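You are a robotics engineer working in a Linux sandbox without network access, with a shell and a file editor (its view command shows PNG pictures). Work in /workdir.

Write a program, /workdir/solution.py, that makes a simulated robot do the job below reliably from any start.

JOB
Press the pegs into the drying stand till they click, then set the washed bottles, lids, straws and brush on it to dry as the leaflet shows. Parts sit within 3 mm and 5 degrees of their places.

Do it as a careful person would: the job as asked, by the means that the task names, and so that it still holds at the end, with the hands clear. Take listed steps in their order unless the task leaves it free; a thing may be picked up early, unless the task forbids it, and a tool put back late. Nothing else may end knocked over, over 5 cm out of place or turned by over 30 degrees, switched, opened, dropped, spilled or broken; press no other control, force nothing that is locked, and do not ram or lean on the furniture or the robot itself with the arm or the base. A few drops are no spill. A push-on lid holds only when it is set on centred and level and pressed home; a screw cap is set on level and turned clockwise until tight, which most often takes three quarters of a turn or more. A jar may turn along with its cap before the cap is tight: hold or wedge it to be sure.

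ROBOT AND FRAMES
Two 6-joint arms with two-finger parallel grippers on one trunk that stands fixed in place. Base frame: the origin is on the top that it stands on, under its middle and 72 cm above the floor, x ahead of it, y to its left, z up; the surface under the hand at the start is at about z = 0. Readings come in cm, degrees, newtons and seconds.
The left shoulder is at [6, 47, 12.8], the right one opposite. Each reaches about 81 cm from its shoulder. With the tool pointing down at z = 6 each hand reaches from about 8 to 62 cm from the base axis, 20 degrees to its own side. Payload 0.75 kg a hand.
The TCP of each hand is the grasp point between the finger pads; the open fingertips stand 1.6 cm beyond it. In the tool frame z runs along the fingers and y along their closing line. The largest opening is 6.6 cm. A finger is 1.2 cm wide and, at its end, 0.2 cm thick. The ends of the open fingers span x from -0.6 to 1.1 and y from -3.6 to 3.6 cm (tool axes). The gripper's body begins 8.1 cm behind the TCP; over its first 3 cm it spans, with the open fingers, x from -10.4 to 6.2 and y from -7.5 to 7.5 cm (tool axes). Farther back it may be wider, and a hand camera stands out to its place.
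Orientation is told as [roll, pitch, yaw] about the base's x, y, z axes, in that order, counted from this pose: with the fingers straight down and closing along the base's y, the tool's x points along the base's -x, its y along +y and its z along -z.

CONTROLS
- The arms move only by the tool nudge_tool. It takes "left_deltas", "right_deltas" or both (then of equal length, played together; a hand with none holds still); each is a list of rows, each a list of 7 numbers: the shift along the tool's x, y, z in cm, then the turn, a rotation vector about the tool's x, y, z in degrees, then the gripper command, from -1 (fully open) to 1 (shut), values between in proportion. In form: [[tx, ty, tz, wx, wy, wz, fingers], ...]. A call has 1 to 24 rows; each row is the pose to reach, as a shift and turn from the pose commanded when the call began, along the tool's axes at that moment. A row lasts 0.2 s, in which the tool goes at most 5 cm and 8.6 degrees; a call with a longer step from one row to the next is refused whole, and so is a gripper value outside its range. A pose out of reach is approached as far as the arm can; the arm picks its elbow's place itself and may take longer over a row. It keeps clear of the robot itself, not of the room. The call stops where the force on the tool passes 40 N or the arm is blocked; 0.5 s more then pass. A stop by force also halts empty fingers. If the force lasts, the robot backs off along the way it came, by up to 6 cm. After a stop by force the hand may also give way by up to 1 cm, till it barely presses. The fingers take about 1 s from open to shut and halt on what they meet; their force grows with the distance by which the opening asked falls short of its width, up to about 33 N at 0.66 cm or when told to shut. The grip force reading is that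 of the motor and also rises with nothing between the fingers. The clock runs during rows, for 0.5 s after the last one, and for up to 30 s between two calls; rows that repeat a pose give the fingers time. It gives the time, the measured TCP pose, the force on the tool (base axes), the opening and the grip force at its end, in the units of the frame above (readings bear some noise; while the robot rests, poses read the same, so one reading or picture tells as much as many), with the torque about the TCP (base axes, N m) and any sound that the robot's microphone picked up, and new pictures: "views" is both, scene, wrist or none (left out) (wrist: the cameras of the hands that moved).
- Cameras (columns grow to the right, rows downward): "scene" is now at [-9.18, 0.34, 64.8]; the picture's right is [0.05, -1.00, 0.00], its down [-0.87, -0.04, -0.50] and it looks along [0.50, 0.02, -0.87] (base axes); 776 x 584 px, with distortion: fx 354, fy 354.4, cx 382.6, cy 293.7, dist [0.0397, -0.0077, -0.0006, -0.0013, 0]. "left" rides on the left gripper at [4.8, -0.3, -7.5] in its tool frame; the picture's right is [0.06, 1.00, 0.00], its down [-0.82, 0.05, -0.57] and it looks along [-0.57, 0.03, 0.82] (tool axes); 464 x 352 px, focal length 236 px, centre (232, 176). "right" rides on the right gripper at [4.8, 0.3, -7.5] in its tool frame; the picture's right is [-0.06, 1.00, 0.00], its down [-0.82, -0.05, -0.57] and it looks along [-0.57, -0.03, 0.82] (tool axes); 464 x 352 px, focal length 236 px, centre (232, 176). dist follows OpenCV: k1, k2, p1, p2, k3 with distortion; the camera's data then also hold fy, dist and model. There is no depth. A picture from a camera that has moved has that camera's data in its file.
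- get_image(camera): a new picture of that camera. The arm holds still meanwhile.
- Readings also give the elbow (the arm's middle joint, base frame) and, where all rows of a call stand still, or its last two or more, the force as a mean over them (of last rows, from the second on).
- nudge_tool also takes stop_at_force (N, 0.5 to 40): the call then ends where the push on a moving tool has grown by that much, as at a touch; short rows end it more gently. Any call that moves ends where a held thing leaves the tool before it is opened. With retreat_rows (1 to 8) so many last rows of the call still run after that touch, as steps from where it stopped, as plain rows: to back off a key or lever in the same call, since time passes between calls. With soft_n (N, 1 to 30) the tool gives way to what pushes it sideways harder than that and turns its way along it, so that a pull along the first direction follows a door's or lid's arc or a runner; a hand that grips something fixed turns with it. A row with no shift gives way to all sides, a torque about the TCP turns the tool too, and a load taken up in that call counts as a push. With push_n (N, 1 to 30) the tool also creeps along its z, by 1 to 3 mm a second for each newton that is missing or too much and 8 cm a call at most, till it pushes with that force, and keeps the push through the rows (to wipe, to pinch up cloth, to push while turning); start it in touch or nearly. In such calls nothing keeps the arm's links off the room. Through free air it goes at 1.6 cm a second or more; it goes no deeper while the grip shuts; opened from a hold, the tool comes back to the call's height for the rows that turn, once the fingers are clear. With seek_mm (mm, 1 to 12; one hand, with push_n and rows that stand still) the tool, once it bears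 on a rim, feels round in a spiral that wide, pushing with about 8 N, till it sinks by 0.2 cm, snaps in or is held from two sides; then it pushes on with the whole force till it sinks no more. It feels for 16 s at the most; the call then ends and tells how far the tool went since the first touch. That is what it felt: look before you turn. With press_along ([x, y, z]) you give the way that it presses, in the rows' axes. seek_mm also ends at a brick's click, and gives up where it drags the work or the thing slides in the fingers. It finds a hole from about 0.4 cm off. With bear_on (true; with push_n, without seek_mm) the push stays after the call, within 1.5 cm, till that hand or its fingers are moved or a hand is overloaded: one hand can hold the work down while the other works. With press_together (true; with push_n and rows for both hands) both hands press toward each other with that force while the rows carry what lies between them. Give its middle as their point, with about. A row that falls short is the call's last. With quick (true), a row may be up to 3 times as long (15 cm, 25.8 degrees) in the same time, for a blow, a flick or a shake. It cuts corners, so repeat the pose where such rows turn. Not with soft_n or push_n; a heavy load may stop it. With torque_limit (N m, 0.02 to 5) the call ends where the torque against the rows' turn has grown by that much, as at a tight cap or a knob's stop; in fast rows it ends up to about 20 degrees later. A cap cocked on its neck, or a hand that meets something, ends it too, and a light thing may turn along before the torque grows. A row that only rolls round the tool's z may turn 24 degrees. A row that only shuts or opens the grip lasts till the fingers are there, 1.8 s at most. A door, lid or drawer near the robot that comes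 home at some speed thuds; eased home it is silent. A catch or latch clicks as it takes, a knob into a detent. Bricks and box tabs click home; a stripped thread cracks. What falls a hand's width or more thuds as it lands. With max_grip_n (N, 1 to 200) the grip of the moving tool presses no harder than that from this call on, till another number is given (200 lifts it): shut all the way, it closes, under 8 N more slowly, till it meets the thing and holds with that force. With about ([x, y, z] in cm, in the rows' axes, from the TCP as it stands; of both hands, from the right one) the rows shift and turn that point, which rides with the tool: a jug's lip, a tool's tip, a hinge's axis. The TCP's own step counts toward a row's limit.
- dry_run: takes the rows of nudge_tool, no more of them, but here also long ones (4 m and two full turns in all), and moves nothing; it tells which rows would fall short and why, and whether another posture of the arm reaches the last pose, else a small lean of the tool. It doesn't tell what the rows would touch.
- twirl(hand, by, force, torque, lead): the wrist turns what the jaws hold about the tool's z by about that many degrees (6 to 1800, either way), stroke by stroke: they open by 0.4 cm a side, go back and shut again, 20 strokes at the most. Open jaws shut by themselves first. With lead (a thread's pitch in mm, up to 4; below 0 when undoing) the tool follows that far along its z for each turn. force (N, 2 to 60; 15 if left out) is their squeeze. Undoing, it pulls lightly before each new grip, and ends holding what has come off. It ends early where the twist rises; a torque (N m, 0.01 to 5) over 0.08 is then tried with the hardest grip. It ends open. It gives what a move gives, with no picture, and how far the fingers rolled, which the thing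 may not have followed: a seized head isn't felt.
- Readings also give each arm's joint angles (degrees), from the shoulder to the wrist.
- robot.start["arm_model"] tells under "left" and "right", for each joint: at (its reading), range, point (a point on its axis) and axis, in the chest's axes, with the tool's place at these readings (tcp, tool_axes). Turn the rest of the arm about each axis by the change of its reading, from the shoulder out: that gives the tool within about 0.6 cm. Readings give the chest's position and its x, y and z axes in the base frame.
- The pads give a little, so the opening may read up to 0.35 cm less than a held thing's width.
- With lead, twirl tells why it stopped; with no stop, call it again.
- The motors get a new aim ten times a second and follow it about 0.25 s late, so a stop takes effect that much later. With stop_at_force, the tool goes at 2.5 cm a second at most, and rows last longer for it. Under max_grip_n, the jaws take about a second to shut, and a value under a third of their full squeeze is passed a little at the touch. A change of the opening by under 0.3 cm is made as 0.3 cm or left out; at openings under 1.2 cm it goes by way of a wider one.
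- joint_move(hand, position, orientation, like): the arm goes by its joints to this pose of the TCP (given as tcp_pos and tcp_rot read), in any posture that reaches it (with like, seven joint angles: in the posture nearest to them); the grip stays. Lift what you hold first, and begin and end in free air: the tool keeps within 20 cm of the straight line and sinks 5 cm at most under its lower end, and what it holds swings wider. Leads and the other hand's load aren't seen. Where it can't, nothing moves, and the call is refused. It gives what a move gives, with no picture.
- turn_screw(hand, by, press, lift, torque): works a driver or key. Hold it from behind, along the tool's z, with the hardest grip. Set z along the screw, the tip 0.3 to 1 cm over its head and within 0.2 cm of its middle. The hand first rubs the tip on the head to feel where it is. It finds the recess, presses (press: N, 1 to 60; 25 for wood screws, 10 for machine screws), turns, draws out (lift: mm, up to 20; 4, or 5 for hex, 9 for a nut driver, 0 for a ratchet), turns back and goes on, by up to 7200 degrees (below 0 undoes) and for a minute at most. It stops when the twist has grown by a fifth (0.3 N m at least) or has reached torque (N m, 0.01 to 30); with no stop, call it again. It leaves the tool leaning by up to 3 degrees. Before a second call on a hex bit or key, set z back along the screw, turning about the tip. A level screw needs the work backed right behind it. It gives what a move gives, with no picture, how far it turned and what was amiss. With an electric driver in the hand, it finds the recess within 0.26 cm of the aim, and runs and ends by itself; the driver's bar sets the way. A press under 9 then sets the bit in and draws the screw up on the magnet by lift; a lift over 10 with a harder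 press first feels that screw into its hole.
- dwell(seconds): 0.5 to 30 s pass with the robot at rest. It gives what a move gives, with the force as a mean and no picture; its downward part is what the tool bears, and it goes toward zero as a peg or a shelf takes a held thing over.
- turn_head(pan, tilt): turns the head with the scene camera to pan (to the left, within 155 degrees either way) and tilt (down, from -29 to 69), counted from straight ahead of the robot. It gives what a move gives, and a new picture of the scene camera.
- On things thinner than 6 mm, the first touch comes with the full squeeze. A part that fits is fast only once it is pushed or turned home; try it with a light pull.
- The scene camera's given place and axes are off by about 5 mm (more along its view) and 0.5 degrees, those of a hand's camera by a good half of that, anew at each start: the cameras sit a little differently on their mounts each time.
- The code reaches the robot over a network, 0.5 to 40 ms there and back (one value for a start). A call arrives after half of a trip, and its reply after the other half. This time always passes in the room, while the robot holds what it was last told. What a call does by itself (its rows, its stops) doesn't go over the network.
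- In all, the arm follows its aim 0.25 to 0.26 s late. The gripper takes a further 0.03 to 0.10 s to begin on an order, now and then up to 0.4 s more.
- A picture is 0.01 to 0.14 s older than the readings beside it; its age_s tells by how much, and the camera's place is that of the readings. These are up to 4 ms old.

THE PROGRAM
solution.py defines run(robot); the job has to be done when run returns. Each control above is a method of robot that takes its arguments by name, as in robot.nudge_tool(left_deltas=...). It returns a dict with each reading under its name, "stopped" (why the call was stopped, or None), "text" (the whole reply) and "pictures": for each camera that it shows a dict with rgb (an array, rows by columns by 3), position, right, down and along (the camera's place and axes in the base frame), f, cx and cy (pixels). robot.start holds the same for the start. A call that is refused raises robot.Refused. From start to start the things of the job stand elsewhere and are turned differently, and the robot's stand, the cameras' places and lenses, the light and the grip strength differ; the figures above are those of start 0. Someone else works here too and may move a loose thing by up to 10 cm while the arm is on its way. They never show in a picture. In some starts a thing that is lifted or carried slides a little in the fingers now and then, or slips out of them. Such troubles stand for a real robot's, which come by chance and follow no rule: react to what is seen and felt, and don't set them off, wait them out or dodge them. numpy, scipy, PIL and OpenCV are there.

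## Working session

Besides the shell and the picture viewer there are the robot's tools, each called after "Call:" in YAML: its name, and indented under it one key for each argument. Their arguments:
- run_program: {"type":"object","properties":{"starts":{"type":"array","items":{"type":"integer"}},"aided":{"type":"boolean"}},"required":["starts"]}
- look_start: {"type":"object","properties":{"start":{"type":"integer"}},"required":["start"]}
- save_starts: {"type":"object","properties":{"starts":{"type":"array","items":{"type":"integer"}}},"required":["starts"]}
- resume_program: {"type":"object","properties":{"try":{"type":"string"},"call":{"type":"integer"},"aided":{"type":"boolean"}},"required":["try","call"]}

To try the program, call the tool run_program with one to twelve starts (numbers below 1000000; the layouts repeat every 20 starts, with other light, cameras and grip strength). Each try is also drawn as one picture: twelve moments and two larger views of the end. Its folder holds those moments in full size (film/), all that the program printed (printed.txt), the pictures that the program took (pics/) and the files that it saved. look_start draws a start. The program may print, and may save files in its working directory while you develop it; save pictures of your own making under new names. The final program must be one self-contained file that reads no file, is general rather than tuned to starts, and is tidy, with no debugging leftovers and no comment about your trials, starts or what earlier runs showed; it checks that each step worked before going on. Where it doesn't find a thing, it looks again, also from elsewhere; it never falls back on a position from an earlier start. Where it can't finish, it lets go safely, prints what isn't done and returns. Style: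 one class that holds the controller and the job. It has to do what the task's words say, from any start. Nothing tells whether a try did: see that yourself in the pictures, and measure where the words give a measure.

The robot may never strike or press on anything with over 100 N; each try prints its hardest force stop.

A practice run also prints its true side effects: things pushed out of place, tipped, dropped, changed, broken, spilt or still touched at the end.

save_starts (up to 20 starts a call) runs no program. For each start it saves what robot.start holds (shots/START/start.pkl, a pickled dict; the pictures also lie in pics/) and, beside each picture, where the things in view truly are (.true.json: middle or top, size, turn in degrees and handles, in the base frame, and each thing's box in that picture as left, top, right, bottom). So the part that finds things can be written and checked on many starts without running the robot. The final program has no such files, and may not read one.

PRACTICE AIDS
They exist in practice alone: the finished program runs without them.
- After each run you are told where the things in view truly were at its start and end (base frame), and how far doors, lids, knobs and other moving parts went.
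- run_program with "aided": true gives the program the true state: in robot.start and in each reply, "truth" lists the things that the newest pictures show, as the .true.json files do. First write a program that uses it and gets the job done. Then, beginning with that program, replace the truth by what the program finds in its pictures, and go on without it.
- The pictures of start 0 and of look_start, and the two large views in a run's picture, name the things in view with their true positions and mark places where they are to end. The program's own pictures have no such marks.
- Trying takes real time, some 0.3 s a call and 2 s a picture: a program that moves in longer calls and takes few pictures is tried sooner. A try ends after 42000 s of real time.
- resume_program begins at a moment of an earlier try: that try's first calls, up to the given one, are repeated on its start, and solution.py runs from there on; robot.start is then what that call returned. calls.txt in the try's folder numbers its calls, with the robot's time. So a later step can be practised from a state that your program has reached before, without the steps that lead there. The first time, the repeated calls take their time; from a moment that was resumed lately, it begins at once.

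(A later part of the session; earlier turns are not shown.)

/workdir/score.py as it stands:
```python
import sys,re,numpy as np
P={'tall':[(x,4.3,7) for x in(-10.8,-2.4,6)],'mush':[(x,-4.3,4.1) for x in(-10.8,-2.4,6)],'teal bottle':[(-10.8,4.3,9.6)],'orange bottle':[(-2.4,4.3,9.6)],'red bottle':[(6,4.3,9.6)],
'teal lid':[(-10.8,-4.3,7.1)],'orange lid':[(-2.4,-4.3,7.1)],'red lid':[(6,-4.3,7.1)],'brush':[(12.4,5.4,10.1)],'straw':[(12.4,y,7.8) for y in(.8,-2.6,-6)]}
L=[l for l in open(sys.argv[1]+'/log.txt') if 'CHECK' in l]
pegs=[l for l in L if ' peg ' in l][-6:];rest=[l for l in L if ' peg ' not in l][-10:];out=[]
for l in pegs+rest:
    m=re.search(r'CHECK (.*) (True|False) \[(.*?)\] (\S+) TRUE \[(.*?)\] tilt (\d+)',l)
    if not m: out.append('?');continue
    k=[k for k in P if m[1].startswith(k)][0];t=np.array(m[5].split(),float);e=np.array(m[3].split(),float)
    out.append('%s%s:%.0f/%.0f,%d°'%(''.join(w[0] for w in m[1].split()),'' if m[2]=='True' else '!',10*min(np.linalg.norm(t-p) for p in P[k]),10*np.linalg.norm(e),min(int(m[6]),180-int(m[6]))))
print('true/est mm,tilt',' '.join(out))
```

```bash
cd /workdir && sed -n 361,720p p4_act.py
```

```text
                return
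            hand, aside = 'left' if target[1] > 0 else 'right', self.random.uniform(-70, 70)
            if self.arms[hand].load is None:
                self.park(self.other(hand), TALLEST)
                if self.look_at(hand, target, 30, SIDE[hand] * 65 + aside, 65, TALLEST):
                    views = self.look(hand, 'scene')
                    self.observe(views)
                    self.detect(views, [body.kind])
        if not body.found:
            raise RuntimeError(f'the {body.kind.name} is nowhere to be seen')

    def grip(self, part, plan):
        """Closes the fingers on a part, aiming by sight on the way in."""
        hand, arm = plan.hand, self.arms[plan.hand]
        grip = invert(self.where(part)) @ plan.pick
        self.tried.append(plan.pick)
        self.set_fingers(hand, self.open_width(part.kind, plan.width))
        self.travel(hand, self.joints(hand, plan.pick @ pose(t=-Z * BACK_OFF)))
        self.set_aim(hand, arm.aim)
        arm.close = True
        for back in (2.2, 0):
            self.confirm(self.look(hand, 'scene'), part)
            tool = self.where(part) @ grip
            if length(tool[:3, 3] - plan.pick[:3, 3]) > 1.2 or angle_between(tool[:3, 2], plan.pick[:3, 2]) > 8:
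                raise RuntimeError(f'the {part.kind.name} lies otherwise than planned')
            self.glide(hand, tool @ pose(t=-Z * back), step=.8)
        if self.force(hand) @ tool[:3, 2] < -13:
            raise RuntimeError(f'the fingers meet something beside the {part.kind.name}')
        if self.miss(hand, self.joints(hand, tool)) > .25:
            self.glide(hand, tool)
        self.set_fingers(hand, 0, part.kind.squeeze)
        if not -.5 < arm.opening - plan.width < .3:
            part.found = False
            raise RuntimeError(f'the grip on the {part.kind.name} is {arm.opening} cm wide')
        # the pads centre the part and square it up
        T = invert(self.where(arm)) @ self.where(part)
        axis = T[:3, 2] * [1, 0, 1] / length(T[[0, 2], 2])
        origin = (T[:3, 3] + T[:3, 2] * plan.height) * [1, 0, 1] - axis * plan.height
        self.assume(part, arm, pose(np.c_[np.cross(Y, axis), Y, axis], origin), [.15, .05, .15, .8, 2, .8])
        arm.load, arm.held_width = part, arm.opening

    def pick(self, part, plan):
        hand, rise = plan.hand, self.lift_for(part)
        self.grip(part, plan)
        self.glide(hand, pose(t=Z * rise) @ self.where(self.arms[hand]))
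        self.confirm(self.look(hand, 'scene'), part)

    def goal_pose(self, goal):
        return goal.pose if goal.kind is None else self.where(self.stand) @ goal.pose

    def offset_from(self, part, goal):
        """How far a part's origin is from its goal, and the angle between their axes."""
        T, target = self.where(part), self.goal_pose(goal)
        if part.kind is STRAW and T[:3, 2] @ target[:3, 2] < 0:
            T = T @ END_FOR_END
        return T[:3, 3] - target[:3, 3], angle_between(T[:3, 2], target[:3, 2])

    def inspect(self, hand, part, goal):
        """Measures a part against its goal with both hands' cameras; gives its offset and tilt."""
        if goal.kind is None:
            self.confirm(self.look(hand, 'scene'), part)
        else:
            self.confirm(self.look(hand, self.other(hand), 'scene'), part, self.stand)
        return self.offset_from(part, goal)

    def lower_to(self, hand, goal, rise, step=.6, free=True):
        """Moves the held part straight to this height over its goal, with its axis along the goal's."""
        arm, target = self.arms[hand], self.goal_pose(goal)
        heading = invert(target) @ self.where(arm) @ arm.load.pose
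        spin = np.degrees(np.arctan2(heading[1, 0] - heading[0, 1], heading[0, 0] + heading[1, 1]))
        self.glide(hand, pose(t=Z * rise) @ target @ pose(turn(2, spin)) @ invert(arm.load.pose), step, free)
        return self.offset_from(arm.load, goal)[0]

    def put(self, hand, goal):
        """Brings the held part over its goal, lines it up by sight, lowers it and lets go."""
        arm = self.arms[hand]
        part = arm.load
        cost, tools = self.grip_costs(hand, part.kind, self.goal_pose(goal), invert(part.pose)[None], arm.opening,
                                      goal.entry + HOVER, self.obstacles(hand))
        if not np.isfinite(cost[0]):
            raise RuntimeError(f'the {part.kind.name} cannot be set down as it is held')
        self.tried.append(tools[0])
        self.travel(hand, self.joints(hand, pose(t=Z * (goal.entry + HOVER)) @ tools[0]))
        self.clicked = False
        for _ in range(3):
            self.line_up(hand, goal)
            if self.enter(hand, goal) or self.clicked:
                break
            self.lower_to(hand, goal, goal.entry + 1.2, free=False)
        else:
            raise RuntimeError(f'the {part.kind.name} does not go in')
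        if goal.snaps:
            part.fast = self.snap(hand, self.where(part)[:3, 3], 1.6)
            self.straighten(hand, goal)
        self.set_free(hand, goal)

    def line_up(self, hand, goal):
        """Brings the held part just over its entry. Corrections ride on moves downward, which are the most exact."""
        for _ in range(4):
            offset, tilt = self.inspect(hand, self.arms[hand].load, goal)
            if length(offset[:2]) < .3 and tilt < 2 and .7 < offset[2] - goal.entry < 1.7:
                break
            if length(offset[:2]) > 1 or tilt > 6 or offset[2] < goal.entry + 1.5:
                self.lower_to(hand, goal, goal.entry + HOVER)
            self.lower_to(hand, goal, goal.entry + 1.2)
        for tries in range(5):
            for rise in (1.6, 1.1) if tries else ():
                self.lower_to(hand, goal, goal.entry + rise)
            if length(self.lower_to(hand, goal, goal.entry + .45, step=.4)[:2]) < goal.slack + .015 * tries:
                return

    def enter(self, hand, goal):
        """Lowers a lined-up part into or over its place; tells whether it went as far as it goes without force."""
        if goal.entry:
            self.lower_to(hand, goal, goal.entry - .8, step=.3, free=False)
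            offset, _ = self.inspect(hand, self.arms[hand].load, goal)
            if offset[2] > goal.entry - (.05 if goal.snaps else .35) or length(offset[:2]) > .4:
                return False
        if goal.snaps:
            return True
        for rise in np.r_[np.arange(goal.entry - 3, 1, -2.5), .6]:
            if self.lower_to(hand, goal, rise, free=False)[2] > rise + .4:
                return False
        for tries in range(4):
            if tries:
                self.lower_to(hand, goal, 1, free=False)
                self.lower_to(hand, goal, .5, free=False)
            offset = self.lower_to(hand, goal, -.2 if goal.guides else .05 if goal.entry else -.1, step=.25, free=False)
            if goal.guides or length(offset[:2]) < goal.slack:
                break
        return offset[2] < .45

    def snap(self, hand, point, travel):
        """Presses down at a point, harder and harder, and tells whether a peg clicked before the tool slid off."""
        arm = self.arms[hand]
        start, point = point, carry(invert(self.where(arm)), point[None])
        for force in (10, 16, 21, 26, 30, 32, 33, 33):
            now = carry(self.where(arm), point)[0]
            if self.clicked or length((now - start)[:2]) > .8 or start[2] - now[2] > travel:
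                break
            self.press(hand, now, force)
        return self.clicked

    def straighten(self, hand, goal):
        """A peg has play in its socket and stays as it is left: sets the held one upright."""
        part = self.arms[hand].load
        self.relax(hand)
        for _ in range(4):
            offset, tilt = self.inspect(hand, part, goal)
            if tilt < 1 or length(offset[:2]) > .5:
                return
            self.lower_to(hand, goal, offset[2] - .5, step=.25, free=False)

    def set_free(self, hand, goal):
        """Lets go of a part that rests on its goal, and measures how it sits."""
        part = self.arms[hand].load
        if goal.snaps or length(self.force(hand)) > 7:
            self.relax(hand)
        self.let_go(hand, None if goal.kind is None else self.stand)
        self.inspect(hand, part, goal)

    def let_go(self, hand, parent):
        """Opens the fingers and draws them back; what they held now belongs to this parent."""
        arm = self.arms[hand]
        part, arm.load = arm.load, None
        if part is not None:
            self.assume(part, parent, invert(self.where(parent)) @ self.where(part), [.15, .15, .2, 1.5, 1.5, 1])
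        self.set_fingers(hand, min(arm.opening + (part.kind.spare if part else 1), FULL_OPENING))
        self.glide(hand, self.where(arm) @ pose(t=-Z * BACK_OFF))
        arm.close = False

    def push_home(self, part, place):
        """Presses on the top of a peg that stands in its socket, with the tips of the shut fingers."""
        leans = (15, 25, 35, 5, 45)
        pushes = np.array([pose(turn(1, -lean) @ TOOL_DOWN, Z * part.kind.top) @ pose(t=-FINGERTIP) for lean in leans])
        plans = []
        for hand in self.arms:
            cost, tools = self.grip_costs(hand, part.kind, self.goal_pose(place) @ pose(t=Z * .6), pushes, 0, HOVER,
                                          self.obstacles(hand, part, other_arm=False))
            plans += [Record(hand=hand, cost=cost[i] + .3 * i, pick=tool, put=tool, goal=place) for i, tool in enumerate(tools)]
        plan = min(plans, key=lambda plan: plan.cost)
        if not np.isfinite(plan.cost):
            raise RuntimeError(f'there is no way to press the {part.kind.name}')
        hand, arm = plan.hand, self.arms[plan.hand]
        self.station_helper(plan, part)
        self.travel(hand, self.joints(hand, pose(t=Z * HOVER) @ plan.pick))
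        self.set_fingers(hand, 0, 10)
        self.inspect(hand, part, place)
        top, self.clicked, arm.close = carry(self.where(part), Z[None] * part.kind.top)[0], False, True
        for rise in (1.2, .45, -.4):
            self.glide(hand, pose(plan.pick[:3, :3], top + Z * rise) @ pose(t=-FINGERTIP), step=.4, free=rise > 0)
        part.fast = self.snap(hand, carry(self.where(arm), FINGERTIP[None])[0], 1.6)
        self.relax(hand)
        self.glide(hand, pose(t=Z * 4) @ self.where(arm))
        arm.close = False
        self.set_fingers(hand, FULL_OPENING)
        self.assume(part, self.stand, place.pose if part.fast else part.pose, [.15, .15, .3, 2, 2, 2])
        self.inspect(hand, part, place)

    def sits(self, part, place, leeway=0.):
        offset, tilt = self.offset_from(part, place)
        if place.guides:  # a tube leaves only the lean free, and that is not worth many goes
            mouth = offset + self.where(part)[:3, 2] * np.sign(self.where(part)[2, 2]) * place.entry
            return length(mouth[:2]) < .5 and abs(offset[2]) < .5 and tilt < 1.7 + 5 * leeway + .6 * max(place.goes - 2, 0)
        if place.snaps and not (part.fast and tilt < 2.2 + 10 * leeway):
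            return False
        return length(offset[:2]) < .2 + leeway and abs(offset[2]) < .25 + leeway and tilt < 3.5 + 10 * leeway

    def in_socket(self, part, place):
        offset, tilt = self.offset_from(part, place)
        return place.snaps and length(offset[:2]) < .4 and offset[2] < place.entry - .1 and tilt < 9

    def carry_to(self, plan):
        """Puts the held part on its goal; after a mishap it is drawn out, measured from elsewhere and tried again."""
        arm = self.arms[plan.hand]
        for tries_left in (2, 1, 0):
            try:
                return self.put(plan.hand, plan.goal)
            except RuntimeError as trouble:
                if arm.load is None or arm.load.fast or not tries_left:
                    raise
                print(f'Again: {trouble}')
            self.poor_views.append(self.where(self.cameras[self.other(plan.hand)])[:3, 3])
            self.draw_out(plan.hand)
            self.survey()
            if not self.stand.found:
                self.search(self.stand)
            self.station_helper(plan, arm.load)
            self.loosen(arm.load, [.2, .03, .2, .5, 3, .5])

    def draw_out(self, hand):
        arm = self.arms[hand]
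        self.relax(hand)
        self.glide(hand, pose(t=Z * self.lift_for(arm.load)) @ self.where(arm))

    def lay_aside(self, hand):
        """Lays the held part on the bare table, by feel if it cannot be seen."""
        arm = self.arms[hand]
        part, things = arm.load, self.obstacles(hand)
        ways = [(*self.grip_costs(hand, part.kind, goal.pose, invert(part.pose)[None], arm.opening, 3, things), goal)
                for goal in self.table_goals(part)]
        if not ways:
            raise RuntimeError(f'there is no room to lay the {part.kind.name} down')
        _, tools, goal = min(ways, key=lambda way: way[0][0] + way[2].cost)
        self.travel(hand, self.joints(hand, pose(t=Z * 4) @ tools[0]))
        with suppress(RuntimeError):
            self.inspect(hand, part, goal)
        for rise in np.arange(3, -.5, -.4):
            if self.lower_to(hand, goal, rise, free=False)[2] > rise + .45 or self.force(hand)[2] > 9:
                break
        self.relax(hand)
        self.let_go(hand, None)

    def free_hand(self, hand):
        """After a step that failed: gets the hand empty and clear of things."""
        arm = self.arms[hand]
        if arm.load is not None and not arm.load.fast:
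            self.draw_out(hand)
            self.lay_aside(hand)
        elif arm.close:
            self.relax(hand)
            self.let_go(hand, self.stand)

    def attempt(self, step, *arguments):
        """Runs a step, and tells whether it worked; if not, the hands are got free."""
        try:
            step(*arguments)
            return True
        except (RuntimeError, self.robot.Refused) as trouble:
            print(f'Setback: {trouble}')
        for hand in 3 * list(self.arms):
            with suppress(RuntimeError, self.robot.Refused):
                self.free_hand(hand)
        return False

    def fill(self, place):
        """One go at a place: takes a fitting part there or to the table for another grip, or sets a peg right."""
        place.goes += 1
        for hand in self.arms:
            self.free_hand(hand)
        self.survey()
        if not self.stand.found:
            self.search(self.stand)
        free = [part for part in self.parts if part.kind is place.kind and not self.placed(part)]
        if not any(part.found for part in free):
            self.search(free[0])
        target = self.goal_pose(place)[:3, 3]
        part = min((part for part in free if part.found), key=lambda part: length(self.where(part)[:3, 3] - target))
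        if part.glimpsed:
            part.found = False
            self.search(part)
        if self.in_socket(part, place) and not part.fast:
            self.push_home(part, place)
        elif not self.sits(part, place):
            plan = self.plan(part, place)
            self.station_helper(plan, part)
            if self.in_socket(part, place):
                self.grip(part, plan)
                self.straighten(plan.hand, place)
                self.set_free(plan.hand, place)
            else:
                self.pick(part, plan)
                self.carry_to(plan)
        if self.sits(part, place):
            place.part, self.poor_views = part, []

    def check(self, places):
        """Measures what has been put on these places once more, from both sides, and leaves the hands clear."""
        for hand in self.arms:
            self.park(hand)
        self.survey()
        filled, seen = [place for place in places if place.part is not None], []
        for place in filled:
            self.loosen(place.part, [.1, .1, .1, 1, 1, 1])
        for hand in self.arms:
            for azimuth in (35, 100):
                if self.look_at(hand, self.where(self.stand)[:3, 3] + Z * 6, 30, SIDE[hand] * azimuth, 45):
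                    seen += self.observe(self.look(hand, 'scene'))[0]
            self.park(hand)
        for place in filled:
            place.part.found = place.part.number in seen
            if not (place.part.found and self.sits(place.part, place, .06)):
                place.part = None

    def complete(self, places):
        """Fills these places in their order, and tells whether all of them passed the check afterwards."""
        for _ in range(3):
            for place in places:
                for _ in range(ATTEMPTS):
                    if place.part is None and (place.support is None or place.support.part is not None):
                        self.attempt(self.fill, place)
            if self.attempt(self.check, places) and all(place.part is not None for place in places):
                return True
        return False

    def run(self):
        if any(self.attempt(self.calibrate) for _ in range(3)):
            pegs_done = self.complete([place for place in self.places if place.snaps])
            if self.complete([place for place in self.places if not place.snaps]) and pegs_done:
                return
        for hand in self.arms:
            self.attempt(self.park, hand)
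        left = [place.kind.name for place in self.places if place.part is None]
        print('Not done:', ', '.join(left) or 'the last check')


def run(robot):
    DryingStandJob(robot).run()
```

```bash
cd /workdir && for s in 306 307; do echo "== $s"; grep -E "DROP|ADOPT|RESEAT|TRACE|Setback|Again|FOLLOW|SETAIM|Not done|Error|TEXT|END|missing \['" runs/024_start$s/log.txt | grep -v snap | cut -c1-220 | uniq -f2 -c; python3 score.py runs/024_start$s; done
```

```text
== 306
      1 DROPS /workdir/runs/024_start306 [(2, 1), (6, 1), (11, 1)]
      1 [33 88s] ADOPT teal bottle [39.65 23.07  7.19] tilt 180 [([39.6, 23.3, 7.4], 0)]
      1 [33 88s] ADOPT orange bottle [39.78 39.5   7.04] tilt 179 [([39.6, 39.7, 7.4], 0)]
      1 [33 88s] ADOPT red bottle [39.58 31.25  7.24] tilt 179 [([39.6, 31.5, 7.4], 0)]
      1 [33 88s] ADOPT tall peg [ 38.24 -38.84   6.28] tilt 0 [([38.4, -38.7, 6.6], 0)]
      1 [33 88s] ADOPT tall peg [ 38.43 -23.84   6.34] tilt 0 [([38.6, -23.7, 6.6], 0)]
      1 [33 88s] ADOPT tall peg [ 38.33 -31.35   6.31] tilt 0 [([38.5, -31.2, 6.6], 0)]
      1 [33 88s] ADOPT mushroom peg [ 29.7  -38.76   3.37] tilt 0 []
      1 [33 88s] ADOPT mushroom peg [ 29.79 -31.26   3.39] tilt 0 [([30.0, -31.1, 3.7], 0)]
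      1 [33 88s] ADOPT mushroom peg [ 29.86 -23.76   3.45] tilt 0 [([30.1, -23.6, 3.7], 0)]
      1 [33 88s] ADOPT teal lid [31.8  31.3   1.86] tilt 0 [([31.8, 31.5, 2.1], 0)]
      1 [33 88s] ADOPT orange lid [31.8  23.09  1.81] tilt 0 [([31.8, 23.3, 2.1], 0)]
      1 [33 88s] ADOPT red lid [31.84 39.5   1.82] tilt 0 [([31.8, 39.7, 2.1], 0)]
      1 [33 88s] ADOPT brush [ 21.92 -31.12   2.3 ] tilt 94 [([22.2, -30.8, 2.5], 94)]
      1 [33 88s] ADOPT straw [23.08 31.28  1.74] tilt 90 [([19.9, 31.5, 1.8], 90), ([23.1, 31.5, 1.8], 90), ([26.3, 31.5, 1.8], 90)]
      1 [33 88s] ADOPT straw [26.28 31.25  1.73] tilt 90 [([23.1, 31.5, 1.8], 90), ([26.3, 31.5, 1.8], 90)]
      1 [33 88s] ADOPT straw [19.88 31.24  1.7 ] tilt 90 [([19.9, 31.5, 1.8], 90), ([23.1, 31.5, 1.8], 90)]
      1 [123 262s] DROP tall peg from [ 40.67 -38.59  16.26] axis [-0.   -0.03  1.  ]
      1    [124] TEXT ['heard: thud']
      1 [127 271s] FOLLOW right from [  -2.    9.  100.   30.   87. -122.] goal [ 48.   22.2  90.8  35.3  65.5 -96.9] at [ 30.7  15.   54.5  32.4 107.6 -81.4] [-6.1 -4.  -5.1] n 37
      1 [127 271s] TRACE fill > carry_to > put > travel > follow > play
      1 Setback: the tall peg has slipped in the right hand
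      1 [132 288s] ADOPT tall peg [ 52.57 -33.96   1.19] tilt 99 [([52.7, -33.7, 1.3], 99)]
      1 [134 294s] ADOPT tall peg [ 52.71 -33.97   1.01] tilt 99 [([52.7, -33.7, 1.3], 99)]
      1 [140 310s] SETAIM moved right [ 29.99  59.2   31.63 -29.47 115.07 -25.44] [ 30.03  59.42  33.53 -29.53 114.43 -25.04]
      1 [302 648s] DROP red bottle from [33.52 26.17 13.29] axis [-0.08  0.36 -0.93]
      1 [306 659s] FOLLOW left from [ 57. -12. 141. -67.  41.  78.] goal [101.   -1.5 136.9 -41.9  59.3 -52.6] at [ 83.4  -6.1 138.2 -51.4  52.1  -3. ] [ 0.4  5.5 -0.3] n 30
      1 [306 659s] TRACE fill > carry_to > put > travel > follow > play
      1 Setback: the red bottle has slipped in the left hand
      1 [310 670s] ADOPT teal bottle [48.28 16.51  3.06] tilt 81 [([48.3, 16.7, 3.0], 98)]
      1 [310 670s] ADOPT red bottle [39.   20.86  3.45] tilt 94 [([38.9, 21.0, 3.6], 85)]
      1 [313 679s] ADOPT red bottle [38.99 20.87  3.5 ] tilt 94 [([38.9, 21.0, 3.6], 85)]
      1 [427 934s] ADOPT teal bottle [48.48 16.71  2.7 ] tilt 82 [([48.3, 16.7, 3.0], 98)]
      1 [427 934s] TRACE fill > plan
      1 Setback: there is no way to grip the teal bottle
      1 [428 944s] TRACE fill > plan
      1 Setback: there is no way to grip the teal bottle
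      1 [429 954s] TRACE fill > plan
      1 Setback: there is no way to grip the teal bottle
      1 [430 964s] TRACE fill > plan
      1 Setback: there is no way to grip the teal bottle
      1 [431 975s] TRACE fill > plan
      1 Setback: there is no way to grip the teal bottle
      1 [432 984s] TRACE fill > plan
      1 Setback: there is no way to grip the teal bottle
      1 [433 994s] TRACE fill > plan
      1 Setback: there is no way to grip the teal bottle
      1 [434 1003s] TRACE fill > plan
      1 Setback: there is no way to grip the teal bottle
      1 [435 1013s] TRACE fill > plan
      1 Setback: there is no way to grip the teal bottle
      1 [512 1182s] DROP teal lid from [31.8  31.24 11.9 ] axis [0.   0.01 1.  ]
      1    [513] TEXT ['heard: thud']
      1 [516 1193s] FOLLOW left from [ 48.   2. 113. -27.  82. 131.] goal [ 85.6   3.5 113.4 -36.   55.7  86.4] at [ 85.4   3.5 113.2 -35.7  55.8  85.8] [-1.2 -1.1  2.3] n 18
      1 [516 1193s] TRACE fill > carry_to > put > travel > follow > play
      1 Setback: the teal lid has slipped in the left hand
      1 [522 1211s] ADOPT teal lid [32.87 31.19  1.91] tilt 0 [([32.8, 31.1, 2.1], 0)]
      1 [524 1215s] ADOPT teal lid [32.86 31.12  2.02] tilt 0 [([32.8, 31.1, 2.1], 0)]
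      1 [596 1359s] TRACE fill > pick > confirm
      1 Setback: the brush is not seen where it should be
      1    [599] TEXT ['stopped in row 12 (right hand): the force on the tool passed its limit at 43 N (the readings are from after the stop); the commanded pose is now the measured one']
      1 [600 1366s] FOLLOW right from [ 31.  14. 101.  57.  78.  66.] goal [ 62.   67.3 103.9  70.1 144.6  12.1] at [ 42.4  34.6 101.3  63.6 109.4  43.3] [1.3 1.4 8.6] n 1
      1 [603 1370s] FOLLOW right from [ 42.  35. 101.  64. 109.  43.] goal [ 42.5  30.8 101.   64.9 111.   47.4] at [ 42.5  32.1 100.9  63.5 110.1  47.9] [-1.1 -1.5 -1.1] n 3
      1 [605 1373s] FOLLOW right from [ 43.  32. 101.  63. 110.  48.] goal [ 42.5  28.5 100.2  64.9 111.9  52. ] at [ 42.4  30.2 100.5  63.  110.7  51.9] [  2.6   1.6 -20.1] n 3
      1 [607 1376s] FOLLOW right from [ 42.  30. 101.  63. 111.  52.] goal [ 42.4  26.6  99.6  64.7 112.5  56.2] at [ 42.4  29.2  99.   63.9 112.9  56.5] [  7.7   0.9 -33.5] n 3
      1 [607 1376s] TRACE fill > free_hand > draw_out > glide > follow
      1 Setback: the right arm does not get where it is sent
      1    [609] TEXT ['stopped in row 3 (right hand): the arm was blocked; the commanded pose is now the measured one']
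      1 [610 1380s] FOLLOW right from [ 42.  29.  99.  64. 113.  57.] goal [ 42.3  25.9  97.7  65.7 114.8  61.1] at [ 42.3  29.1  98.   63.8 113.8  57.9] [-0.3  0.5  1.5] n 3
      1 [612 1383s] FOLLOW right from [ 42.  29.  98.  64. 114.  58.] goal [ 42.3  25.9  96.7  65.4 115.6  62.4] at [ 42.2  27.3  97.   63.8 114.5  62.3] [  1.4   0.  -16.7] n 3
      1    [615] TEXT ['right hand out of reach, approached as far as the arm can: row 4 (row 4: joint 5 at its end (1 is at the shoulder); short by 0.7 cm and 3.0 degrees)']
      1 [616 1388s] FOLLOW right from [ 42.  24.  95.  65. 117.  68.] goal [ 62.   67.3 103.9  70.1 144.6  12.1] at [ 47.9  33.9  97.4  67.9 125.3  51. ] [ 1.1 -0.4 -0.4] n 1
      1 [617 1389s] TRACE fill > free_hand > draw_out > glide
      1 Setback: the right arm cannot go straight to its pose
      1 [621 1395s] TRACE fill > free_hand > draw_out > glide
      1 Setback: the right arm cannot go straight to its pose
      1 [625 1400s] TRACE fill > free_hand > draw_out > glide
      1 Setback: the right arm cannot go straight to its pose
      1 [629 1405s] TRACE fill > free_hand > draw_out > glide
      1 Setback: the right arm cannot go straight to its pose
      1 [633 1410s] TRACE fill > free_hand > draw_out > glide
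      1 Setback: the right arm cannot go straight to its pose
      1 [637 1416s] TRACE fill > free_hand > draw_out > glide
      1 Setback: the right arm cannot go straight to its pose
      1 [641 1421s] TRACE fill > free_hand > draw_out > glide
      1 Setback: the right arm cannot go straight to its pose
      1 [645 1426s] TRACE fill > free_hand > draw_out > glide
      1 Setback: the right arm cannot go straight to its pose
      1 [649 1432s] TRACE fill > free_hand > draw_out > glide
      1 Setback: the right arm cannot go straight to its pose
      1 [653 1437s] TRACE fill > free_hand > draw_out > glide
      1 Setback: the right arm cannot go straight to its pose
      1 [657 1442s] TRACE fill > free_hand > draw_out > glide
      1 Setback: the right arm cannot go straight to its pose
      1 [661 1448s] TRACE fill > free_hand > draw_out > glide
      1 Setback: the right arm cannot go straight to its pose
      1 [665 1453s] TRACE fill > free_hand > draw_out > glide
      1 Setback: the right arm cannot go straight to its pose
      1 [669 1458s] TRACE fill > free_hand > draw_out > glide
      1 Setback: the right arm cannot go straight to its pose
      1 [673 1464s] TRACE fill > free_hand > draw_out > glide
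      1 Setback: the right arm cannot go straight to its pose
      1 [677 1469s] TRACE fill > free_hand > draw_out > glide
      1 Setback: the right arm cannot go straight to its pose
      1 [681 1474s] TRACE fill > free_hand > draw_out > glide
      1 Setback: the right arm cannot go straight to its pose
      1 [685 1480s] TRACE fill > free_hand > draw_out > glide
      1 Setback: the right arm cannot go straight to its pose
      1 [689 1485s] TRACE fill > free_hand > draw_out > glide
      1 Setback: the right arm cannot go straight to its pose
      1 [693 1490s] TRACE fill > free_hand > draw_out > glide
      1 Setback: the right arm cannot go straight to its pose
      1 [697 1496s] TRACE fill > free_hand > draw_out > glide
      1 Setback: the right arm cannot go straight to its pose
      1 [701 1501s] FOLLOW right from [ 47.  33.  96.  62. 123.  50.] goal [ 47.   29.7  94.8  65.1 125.   55. ] at [ 46.8  30.9  95.3  63.5 124.2  55.6] [-0.2 -0.7 -4. ] n 3
      1 [703 1504s] TRACE fill > free_hand > draw_out > glide
      1 Setback: the right arm cannot go straight to its pose
      1 [707 1509s] TRACE fill > free_hand > draw_out > glide
      1 Setback: the right arm cannot go straight to its pose
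      1 [711 1514s] TRACE fill > free_hand > draw_out > glide
      1 Setback: the right arm cannot go straight to its pose
      1 [715 1520s] TRACE fill > free_hand > draw_out > glide
      1 Setback: the right arm cannot go straight to its pose
      1 [719 1525s] TRACE fill > free_hand > draw_out > glide
      1 Setback: the right arm cannot go straight to its pose
      1 [722 1529s] FOLLOW right from [ 47.  31.  95.  60. 123.  56.] goal [ 46.8  27.8  93.2  62.8 124.9  60.3] at [ 46.7  29.3  93.5  60.4 123.8  60.9] [-0.4 -1.7 -5.1] n 3
      1 [725 1533s] TRACE fill > free_hand > draw_out > glide
      1 Setback: the right arm cannot go straight to its pose
      1 [729 1538s] TRACE fill > free_hand > draw_out > glide
      1 Setback: the right arm cannot go straight to its pose
      1 [733 1543s] TRACE fill > free_hand > draw_out > glide
      1 Setback: the right arm cannot go straight to its pose
      1 [737 1549s] TRACE fill > free_hand > draw_out > glide
      1 Setback: the right arm cannot go straight to its pose
      1 [740 1552s] FOLLOW right from [ 47.  29.  93.  56. 123.  62.] goal [ 46.6  26.4  91.3  58.8 125.   66.5] at [ 46.5  28.   91.5  56.4 123.9  67.5] [-0.8 -1.7 -5.7] n 3
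      1 [743 1556s] TRACE fill > free_hand > draw_out > glide
      1 Setback: the right arm cannot go straight to its pose
      1 [747 1562s] TRACE fill > free_hand > draw_out > glide
      1 Setback: the right arm cannot go straight to its pose
      1 [751 1567s] TRACE fill > free_hand > draw_out > glide
      1 Setback: the right arm cannot go straight to its pose
      1 [758 1586s] FOLLOW left from [ 89.  35.  53. -46.  79.  85.] goal [ -20.7  -23.1  105.6   17.7  104.  -106. ] at [ -26.4  -25.   109.7   21.   103.6 -110.9] [-0.1  1.  -0.9] n 12
      1 [758 1586s] TRACE check > park > travel > follow
      1 Setback: the left arm does not get where it is sent
      1 [762 1591s] TRACE fill > free_hand > draw_out > glide
      1 Setback: the right arm cannot go straight to its pose
      1 [766 1596s] TRACE fill > free_hand > draw_out > glide
      1 Setback: the right arm cannot go straight to its pose
      1 [770 1602s] TRACE fill > free_hand > draw_out > glide
      1 Setback: the right arm cannot go straight to its pose
      1 [774 1607s] TRACE fill > free_hand > draw_out > glide
      1 Setback: the right arm cannot go straight to its pose
      1 [778 1612s] TRACE fill > free_hand > draw_out > glide
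      1 Setback: the right arm cannot go straight to its pose
      1 [782 1618s] TRACE fill > free_hand > draw_out > glide
      1 Setback: the right arm cannot go straight to its pose
      1 [786 1623s] TRACE fill > free_hand > draw_out > glide
      1 Setback: the right arm cannot go straight to its pose
      1 [790 1628s] TRACE fill > free_hand > draw_out > glide
      1 Setback: the right arm cannot go straight to its pose
      1    [795] TEXT ['right hand out of reach, approached as far as the arm can: row 2 (row 2: joint 5 at its end (1 is at the shoulder); short by 1.4 cm and 6.0 degrees)']
      1 [796 1636s] FOLLOW right from [ 46.  25.  87.  50. 125.  73.] goal [ 62.   67.3 103.9  70.1 144.6  12.1] at [ 47.8  27.9  88.8  51.2 125.3  68.6] [-0.4 -0.8 -2. ] n 1
      1 [797 1637s] TRACE fill > free_hand > draw_out > glide
      1 Setback: the right arm cannot go straight to its pose
      1 [801 1642s] TRACE fill > free_hand > draw_out > glide
      1 Setback: the right arm cannot go straight to its pose
      1 [805 1648s] TRACE fill > free_hand > draw_out > glide
      1 Setback: the right arm cannot go straight to its pose
      1 [809 1653s] TRACE fill > free_hand > draw_out > glide
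      1 Setback: the right arm cannot go straight to its pose
      1 [813 1658s] TRACE fill > free_hand > draw_out > glide
      1 Setback: the right arm cannot go straight to its pose
      1 [817 1664s] TRACE fill > free_hand > draw_out > glide
      1 Setback: the right arm cannot go straight to its pose
      1 [821 1669s] TRACE fill > free_hand > draw_out > glide
      1 Setback: the right arm cannot go straight to its pose
      1 [825 1674s] TRACE fill > free_hand > draw_out > glide
      1 Setback: the right arm cannot go straight to its pose
      1 [829 1680s] TRACE fill > free_hand > draw_out > glide
      1 Setback: the right arm cannot go straight to its pose
      1 [833 1685s] TRACE fill > free_hand > draw_out > glide
      1 Setback: the right arm cannot go straight to its pose
      1 [837 1690s] TRACE fill > free_hand > draw_out > glide
      1 Setback: the right arm cannot go straight to its pose
      1 [841 1696s] TRACE fill > free_hand > draw_out > glide
      1 Setback: the right arm cannot go straight to its pose
      1 [845 1701s] TRACE fill > free_hand > draw_out > glide
      1 Setback: the right arm cannot go straight to its pose
      1 [849 1706s] TRACE fill > free_hand > draw_out > glide
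      1 Setback: the right arm cannot go straight to its pose
      1 [853 1712s] TRACE fill > free_hand > draw_out > glide
      1 Setback: the right arm cannot go straight to its pose
      1 [857 1717s] TRACE fill > free_hand > draw_out > glide
      1 Setback: the right arm cannot go straight to its pose
      1 [861 1722s] TRACE fill > free_hand > draw_out > glide
      1 Setback: the right arm cannot go straight to its pose
      1 [865 1728s] TRACE fill > free_hand > draw_out > glide
      1 Setback: the right arm cannot go straight to its pose
      1 [869 1733s] TRACE fill > free_hand > draw_out > glide
      1 Setback: the right arm cannot go straight to its pose
      1 [873 1738s] TRACE fill > free_hand > draw_out > glide
      1 Setback: the right arm cannot go straight to its pose
      1 [877 1744s] TRACE fill > free_hand > draw_out > glide
      1 Setback: the right arm cannot go straight to its pose
      1 [881 1749s] TRACE fill > free_hand > draw_out > glide
      1 Setback: the right arm cannot go straight to its pose
      1    [886] TEXT ['right hand out of reach, approached as far as the arm can: row 1 (row 1: joint 5 at its end (1 is at the shoulder); short by 0.6 cm and 2.0 degrees)']
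      1 [887 1756s] FOLLOW right from [ 48.  25.  84.  44. 125.  71.] goal [ 62.   67.3 103.9  70.1 144.6  12.1] at [ 48.5  26.2  85.   44.7 125.4  68.3] [-0.6 -2.  -0.6] n 1
      1 [888 1758s] TRACE fill > free_hand > draw_out > glide
      1 Setback: the right arm cannot go straight to its pose
      1 [892 1763s] TRACE fill > free_hand > draw_out > glide
      1 Setback: the right arm cannot go straight to its pose
      1 [896 1768s] TRACE fill > free_hand > draw_out > glide
      1 Setback: the right arm cannot go straight to its pose
      1 [900 1774s] TRACE fill > free_hand > draw_out > glide
      1 Setback: the right arm cannot go straight to its pose
      1 [904 1779s] TRACE fill > free_hand > draw_out > glide
      1 Setback: the right arm cannot go straight to its pose
      1 [908 1784s] TRACE fill > free_hand > draw_out > glide
      1 Setback: the right arm cannot go straight to its pose
      1 [912 1789s] TRACE fill > free_hand > draw_out > glide
      1 Setback: the right arm cannot go straight to its pose
      1 [916 1795s] TRACE fill > free_hand > draw_out > glide
      1 Setback: the right arm cannot go straight to its pose
      1 [920 1800s] TRACE fill > free_hand > draw_out > glide
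      1 Setback: the right arm cannot go straight to its pose
      1 [924 1805s] TRACE fill > free_hand > draw_out > glide
      1 Setback: the right arm cannot go straight to its pose
      1 [928 1811s] TRACE fill > free_hand > draw_out > glide
      1 Setback: the right arm cannot go straight to its pose
      1 [932 1816s] TRACE fill > free_hand > draw_out > glide
      1 Setback: the right arm cannot go straight to its pose
      1 [936 1821s] TRACE fill > free_hand > draw_out > glide
      1 Setback: the right arm cannot go straight to its pose
      1 [940 1827s] TRACE fill > free_hand > draw_out > glide
      1 Setback: the right arm cannot go straight to its pose
      1 [944 1832s] TRACE fill > free_hand > draw_out > glide
      1 Setback: the right arm cannot go straight to its pose
      1 [977 1908s] TRACE fill > plan
      1 Setback: there is no way to grip the teal bottle
      1 [978 1920s] TRACE fill > plan
      1 Setback: there is no way to grip the teal bottle
      1 [979 1931s] TRACE fill > plan
      1 Setback: there is no way to grip the teal bottle
      1 [980 1944s] TRACE fill > plan
      1 Setback: there is no way to grip the teal bottle
      1 [981 1956s] TRACE fill > plan
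      1 Setback: there is no way to grip the teal bottle
      1 [982 1969s] TRACE fill > plan
      1 Setback: there is no way to grip the teal bottle
      1 [983 1981s] TRACE fill > plan
      1 Setback: there is no way to grip the teal bottle
      1 [984 1992s] TRACE fill > plan
      1 Setback: there is no way to grip the teal bottle
      1 [985 2004s] TRACE fill > plan
      1 Setback: there is no way to grip the teal bottle
      1 Not done: teal bottle
      1 [1123 2315s] END real 2888s
true/est mm,tilt tp:1/1,0° tp:1/1,0° tp:1/0,0° mp:1/1,0° mp:1/1,1° mp:1/1,1° rb:0/1,1° ob:1/1,0° tb!:233/281,82° rl:1/1,0° ol:2/2,0° tl:1/1,0° b:1/1,0° s:0/1,0° s:1/1,0° s:1/1,0°
== 307
      1 DROPS /workdir/runs/024_start307 [(5, 1), (8, 2), (14, 1)]
      1 [33 86s] ADOPT teal bottle [39.46 28.11  7.24] tilt 180 [([39.7, 28.1, 7.4], 0)]
      1 [33 86s] ADOPT orange bottle [39.1  44.52  7.15] tilt 180 [([39.3, 44.5, 7.4], 0)]
      1 [33 86s] ADOPT red bottle [39.23 36.31  7.24] tilt 180 [([39.5, 36.3, 7.4], 0)]
      1 [33 86s] ADOPT tall peg [ 37.51 -41.16   6.24] tilt 0 [([37.5, -41.2, 6.6], 0)]
      1 [33 86s] ADOPT tall peg [ 35.62 -26.27   6.35] tilt 0 [([35.6, -26.3, 6.6], 0)]
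      1 [33 86s] ADOPT tall peg [ 36.6  -33.7    6.29] tilt 0 [([36.6, -33.8, 6.6], 0)]
      1 [33 86s] ADOPT mushroom peg [ 29.13 -42.27   3.36] tilt 0 []
      1 [33 86s] ADOPT mushroom peg [ 28.18 -34.83   3.39] tilt 1 [([28.1, -34.8, 3.7], 0)]
      1 [33 86s] ADOPT mushroom peg [ 27.2  -27.37   3.42] tilt 0 [([27.2, -27.4, 3.7], 0)]
      1 [33 86s] ADOPT teal lid [31.38 36.15  1.91] tilt 0 [([31.7, 36.1, 2.1], 0)]
      1 [33 86s] ADOPT orange lid [31.63 27.97  1.86] tilt 0 [([31.9, 27.9, 2.1], 0)]
      1 [33 86s] ADOPT red lid [31.2  44.33  1.87] tilt 0 [([31.5, 44.3, 2.1], 0)]
      1 [33 86s] ADOPT brush [ 20.37 -35.74   2.26] tilt 95 [([20.4, -35.7, 2.5], 94)]
      1 [33 86s] ADOPT straw [22.69 35.86  1.8 ] tilt 90 [([19.8, 35.9, 1.8], 90), ([23.0, 35.9, 1.8], 90), ([26.2, 36.0, 1.8], 90)]
      1 [33 86s] ADOPT straw [25.88 35.94  1.76] tilt 90 [([23.0, 35.9, 1.8], 90), ([26.2, 36.0, 1.8], 90)]
      1 [33 86s] ADOPT straw [19.47 35.79  1.78] tilt 90 [([19.8, 35.9, 1.8], 90), ([23.0, 35.9, 1.8], 90)]
      1 [231 488s] DROP mushroom peg from [ 29.65 -16.95   9.7 ] axis [ 0.04 -0.02  1.  ]
      1 [235 496s] FOLLOW right from [ 62.   6. 105. -23.  69.  96.] goal [ 79.1  14.8  97.4 -25.4  61.9  81.4] at [ 79.6  14.8  97.5 -25.6  61.8  81.8] [ 0.4 -0.9  1.2] n 8
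      1 [235 496s] TRACE fill > carry_to > put > travel > follow > play
      1 Setback: the mushroom peg has slipped in the right hand
      1 [241 517s] ADOPT mushroom peg [ 29.23 -16.92   3.15] tilt 0 []
      1 [244 525s] ADOPT mushroom peg [ 29.42 -16.97   2.83] tilt 0 []
      1 [450 992s] DROP teal bottle from [24.01 11.11 20.12] axis [ 0.64 -0.16  0.75]
      1 [454 1002s] FOLLOW left from [ 42.  -3. 106.  49.  64. -32.] goal [ 35.9  -2.8 104.6  56.3  60.1 -83.2] at [ 35.9  -3.2 105.3  56.5  59.8 -83.7] [-0.1 -1.1  2.3] n 11
      1 [454 1002s] TRACE fill > carry_to > put > travel > follow > play
      1 Setback: the teal bottle has slipped in the left hand
      1 [459 1020s] ADOPT teal bottle [26.57  5.15  3.22] tilt 89 [([26.7, 5.2, 3.4], 90)]
      1 [462 1029s] ADOPT teal bottle [26.47  5.05  3.35] tilt 90 [([26.7, 5.2, 3.4], 90)]
      1 [462 1029s] TRACE fill > plan
      1 Setback: there is no way to grip the teal bottle
      1 [463 1041s] TRACE fill > plan
      1 Setback: there is no way to grip the teal bottle
      1 [464 1051s] TRACE fill > plan
      1 Setback: there is no way to grip the teal bottle
      1 [465 1061s] TRACE fill > plan
      1 Setback: there is no way to grip the teal bottle
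      1 [466 1072s] TRACE fill > plan
      1 Setback: there is no way to grip the teal bottle
      1 [467 1084s] TRACE fill > plan
      1 Setback: there is no way to grip the teal bottle
      1 [468 1095s] TRACE fill > plan
      1 Setback: there is no way to grip the teal bottle
      1 [585 1349s] RESEAT
      1 [669 1515s] DROP straw from [29.25  3.99 33.65] axis [-0.14 -0.1   0.99]
      1    [670] TEXT ['heard: thud, thud']
      1 [673 1524s] FOLLOW left from [ 79.  -1.  85. -51.  59.  55.] goal [ 85.7  26.8  82.1 -60.3  40.   82.8] at [ 85.8  26.9  82.1 -61.   39.6  83.6] [0.1 3.  2. ] n 18
      1 [673 1524s] TRACE fill > carry_to > put > travel > follow > play
      1 Setback: the straw has slipped in the left hand
      1 [679 1543s] ADOPT straw [29.63 19.67  0.35] tilt 88 [([29.8, 19.7, 0.4], 90)]
      1 [681 1551s] ADOPT straw [29.46 19.63  0.51] tilt 90 [([29.8, 19.7, 0.4], 90)]
      1 [681 1551s] TRACE fill > plan
      1 Setback: there is no way to grip the straw
      1 [682 1558s] TRACE fill > plan
      1 Setback: there is no way to grip the straw
      1 [683 1564s] TRACE fill > plan
      1 Setback: there is no way to grip the straw
      1 [684 1569s] TRACE fill > plan
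      1 Setback: there is no way to grip the straw
      1 [685 1574s] TRACE fill > plan
      1 Setback: there is no way to grip the straw
      1 [686 1579s] TRACE fill > plan
      1 Setback: there is no way to grip the straw
      1 [687 1585s] TRACE fill > plan
      1 Setback: there is no way to grip the straw
      1 [688 1590s] TRACE fill > plan
      1 Setback: there is no way to grip the straw
      1 [689 1595s] TRACE fill > plan
      1 Setback: there is no way to grip the straw
      1 [690 1600s] TRACE fill > plan
      1 Setback: there is no way to grip the straw
      1 [691 1606s] TRACE fill > plan
      1 Setback: there is no way to grip the straw
      1 [692 1611s] TRACE fill > plan
      1 Setback: there is no way to grip the straw
      1 [693 1617s] TRACE fill > plan
      1 Setback: there is no way to grip the straw
      1 [694 1622s] TRACE fill > plan
      1 Setback: there is no way to grip the straw
      1 [695 1628s] TRACE fill > plan
      1 Setback: there is no way to grip the straw
      1 [696 1633s] TRACE fill > plan
      1 Setback: there is no way to grip the straw
      1 [697 1638s] TRACE fill > plan
      1 Setback: there is no way to grip the straw
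      1 [713 1690s] TRACE fill > plan
      1 Setback: there is no way to grip the teal bottle
      1 [714 1703s] TRACE fill > plan
      1 Setback: there is no way to grip the teal bottle
      1 [715 1715s] TRACE fill > plan
      1 Setback: there is no way to grip the teal bottle
      1 [716 1728s] TRACE fill > plan
      1 Setback: there is no way to grip the teal bottle
      1 [717 1742s] TRACE fill > plan
      1 Setback: there is no way to grip the teal bottle
      1 [718 1753s] TRACE fill > plan
      1 Setback: there is no way to grip the teal bottle
      1 [719 1765s] TRACE fill > plan
      1 Setback: there is no way to grip the teal bottle
      1 [720 1777s] TRACE fill > plan
      1 Setback: there is no way to grip the teal bottle
      1 [721 1790s] TRACE fill > plan
      1 Setback: there is no way to grip the teal bottle
      1 [753 1863s] TRACE fill > plan
      1 Setback: there is no way to grip the straw
      1 [754 1869s] TRACE fill > plan
      1 Setback: there is no way to grip the straw
      1 [755 1875s] TRACE fill > plan
      1 Setback: there is no way to grip the straw
      1 [756 1881s] TRACE fill > plan
      1 Setback: there is no way to grip the straw
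      1 [757 1886s] TRACE fill > plan
      1 Setback: there is no way to grip the straw
      1 [758 1892s] TRACE fill > plan
      1 Setback: there is no way to grip the straw
      1 [759 1897s] TRACE fill > plan
      1 Setback: there is no way to grip the straw
      1 [760 1903s] TRACE fill > plan
      1 Setback: there is no way to grip the straw
      1 [761 1909s] TRACE fill > plan
      1 Setback: there is no way to grip the straw
      1 [762 1914s] TRACE fill > plan
      1 Setback: there is no way to grip the straw
      1 [763 1920s] TRACE fill > plan
      1 Setback: there is no way to grip the straw
      1 [764 1926s] TRACE fill > plan
      1 Setback: there is no way to grip the straw
      1 [765 1932s] TRACE fill > plan
      1 Setback: there is no way to grip the straw
      1 [766 1938s] TRACE fill > plan
      1 Setback: there is no way to grip the straw
      1 [767 1943s] TRACE fill > plan
      1 Setback: there is no way to grip the straw
      1 [768 1949s] TRACE fill > plan
      1 Setback: there is no way to grip the straw
      1 [769 1954s] TRACE fill > plan
      1 Setback: there is no way to grip the straw
      1 [770 1960s] TRACE fill > plan
      1 Setback: there is no way to grip the straw
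      1 [789 2022s] TRACE fill > plan
      1 Setback: there is no way to grip the teal bottle
      1 [790 2036s] TRACE fill > plan
      1 Setback: there is no way to grip the teal bottle
      1 [791 2049s] TRACE fill > plan
      1 Setback: there is no way to grip the teal bottle
      1 [792 2063s] TRACE fill > plan
      1 Setback: there is no way to grip the teal bottle
      1 [793 2076s] TRACE fill > plan
      1 Setback: there is no way to grip the teal bottle
      1 [794 2089s] TRACE fill > plan
      1 Setback: there is no way to grip the teal bottle
      1 [795 2103s] TRACE fill > plan
      1 Setback: there is no way to grip the teal bottle
      1 [796 2117s] TRACE fill > plan
      1 Setback: there is no way to grip the teal bottle
      1 [797 2130s] TRACE fill > plan
      1 Setback: there is no way to grip the teal bottle
      1 [798 2144s] TRACE fill > plan
      1 Setback: there is no way to grip the straw
      1 [799 2149s] TRACE fill > plan
      1 Setback: there is no way to grip the straw
      1 [800 2155s] TRACE fill > plan
      1 Setback: there is no way to grip the straw
      1 [801 2160s] TRACE fill > plan
      1 Setback: there is no way to grip the straw
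      1 [802 2166s] TRACE fill > plan
      1 Setback: there is no way to grip the straw
      1 [803 2172s] TRACE fill > plan
      1 Setback: there is no way to grip the straw
      1 [804 2177s] TRACE fill > plan
      1 Setback: there is no way to grip the straw
      1 [805 2183s] TRACE fill > plan
      1 Setback: there is no way to grip the straw
      1 [806 2188s] TRACE fill > plan
      1 Setback: there is no way to grip the straw
      1 [807 2194s] TRACE fill > plan
      1 Setback: there is no way to grip the straw
      1 [808 2199s] TRACE fill > plan
      1 Setback: there is no way to grip the straw
      1 [809 2205s] TRACE fill > plan
      1 Setback: there is no way to grip the straw
      1 [810 2210s] TRACE fill > plan
      1 Setback: there is no way to grip the straw
      1 [811 2216s] TRACE fill > plan
      1 Setback: there is no way to grip the straw
      1 [812 2221s] TRACE fill > plan
      1 Setback: there is no way to grip the straw
      1 [813 2226s] TRACE fill > plan
      1 Setback: there is no way to grip the straw
      1 [814 2232s] TRACE fill > plan
      1 Setback: there is no way to grip the straw
      1 [815 2238s] TRACE fill > plan
      1 Setback: there is no way to grip the straw
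      1 Not done: teal bottle, straw, straw
      1 [829 2284s] END real 2980s
true/est mm,tilt tp:1/1,0° tp:0/1,0° tp:1/1,0° mp:0/1,0° mp:0/1,0° mp:0/0,0° rb:1/1,0° ob:3/1,1° tb!:98/42,90° rl:1/1,0° ol:2/2,1° tl:1/1,0° b:4/1,3° s:1/2,0° s!:1/33,0° s!:1/67,0°
```

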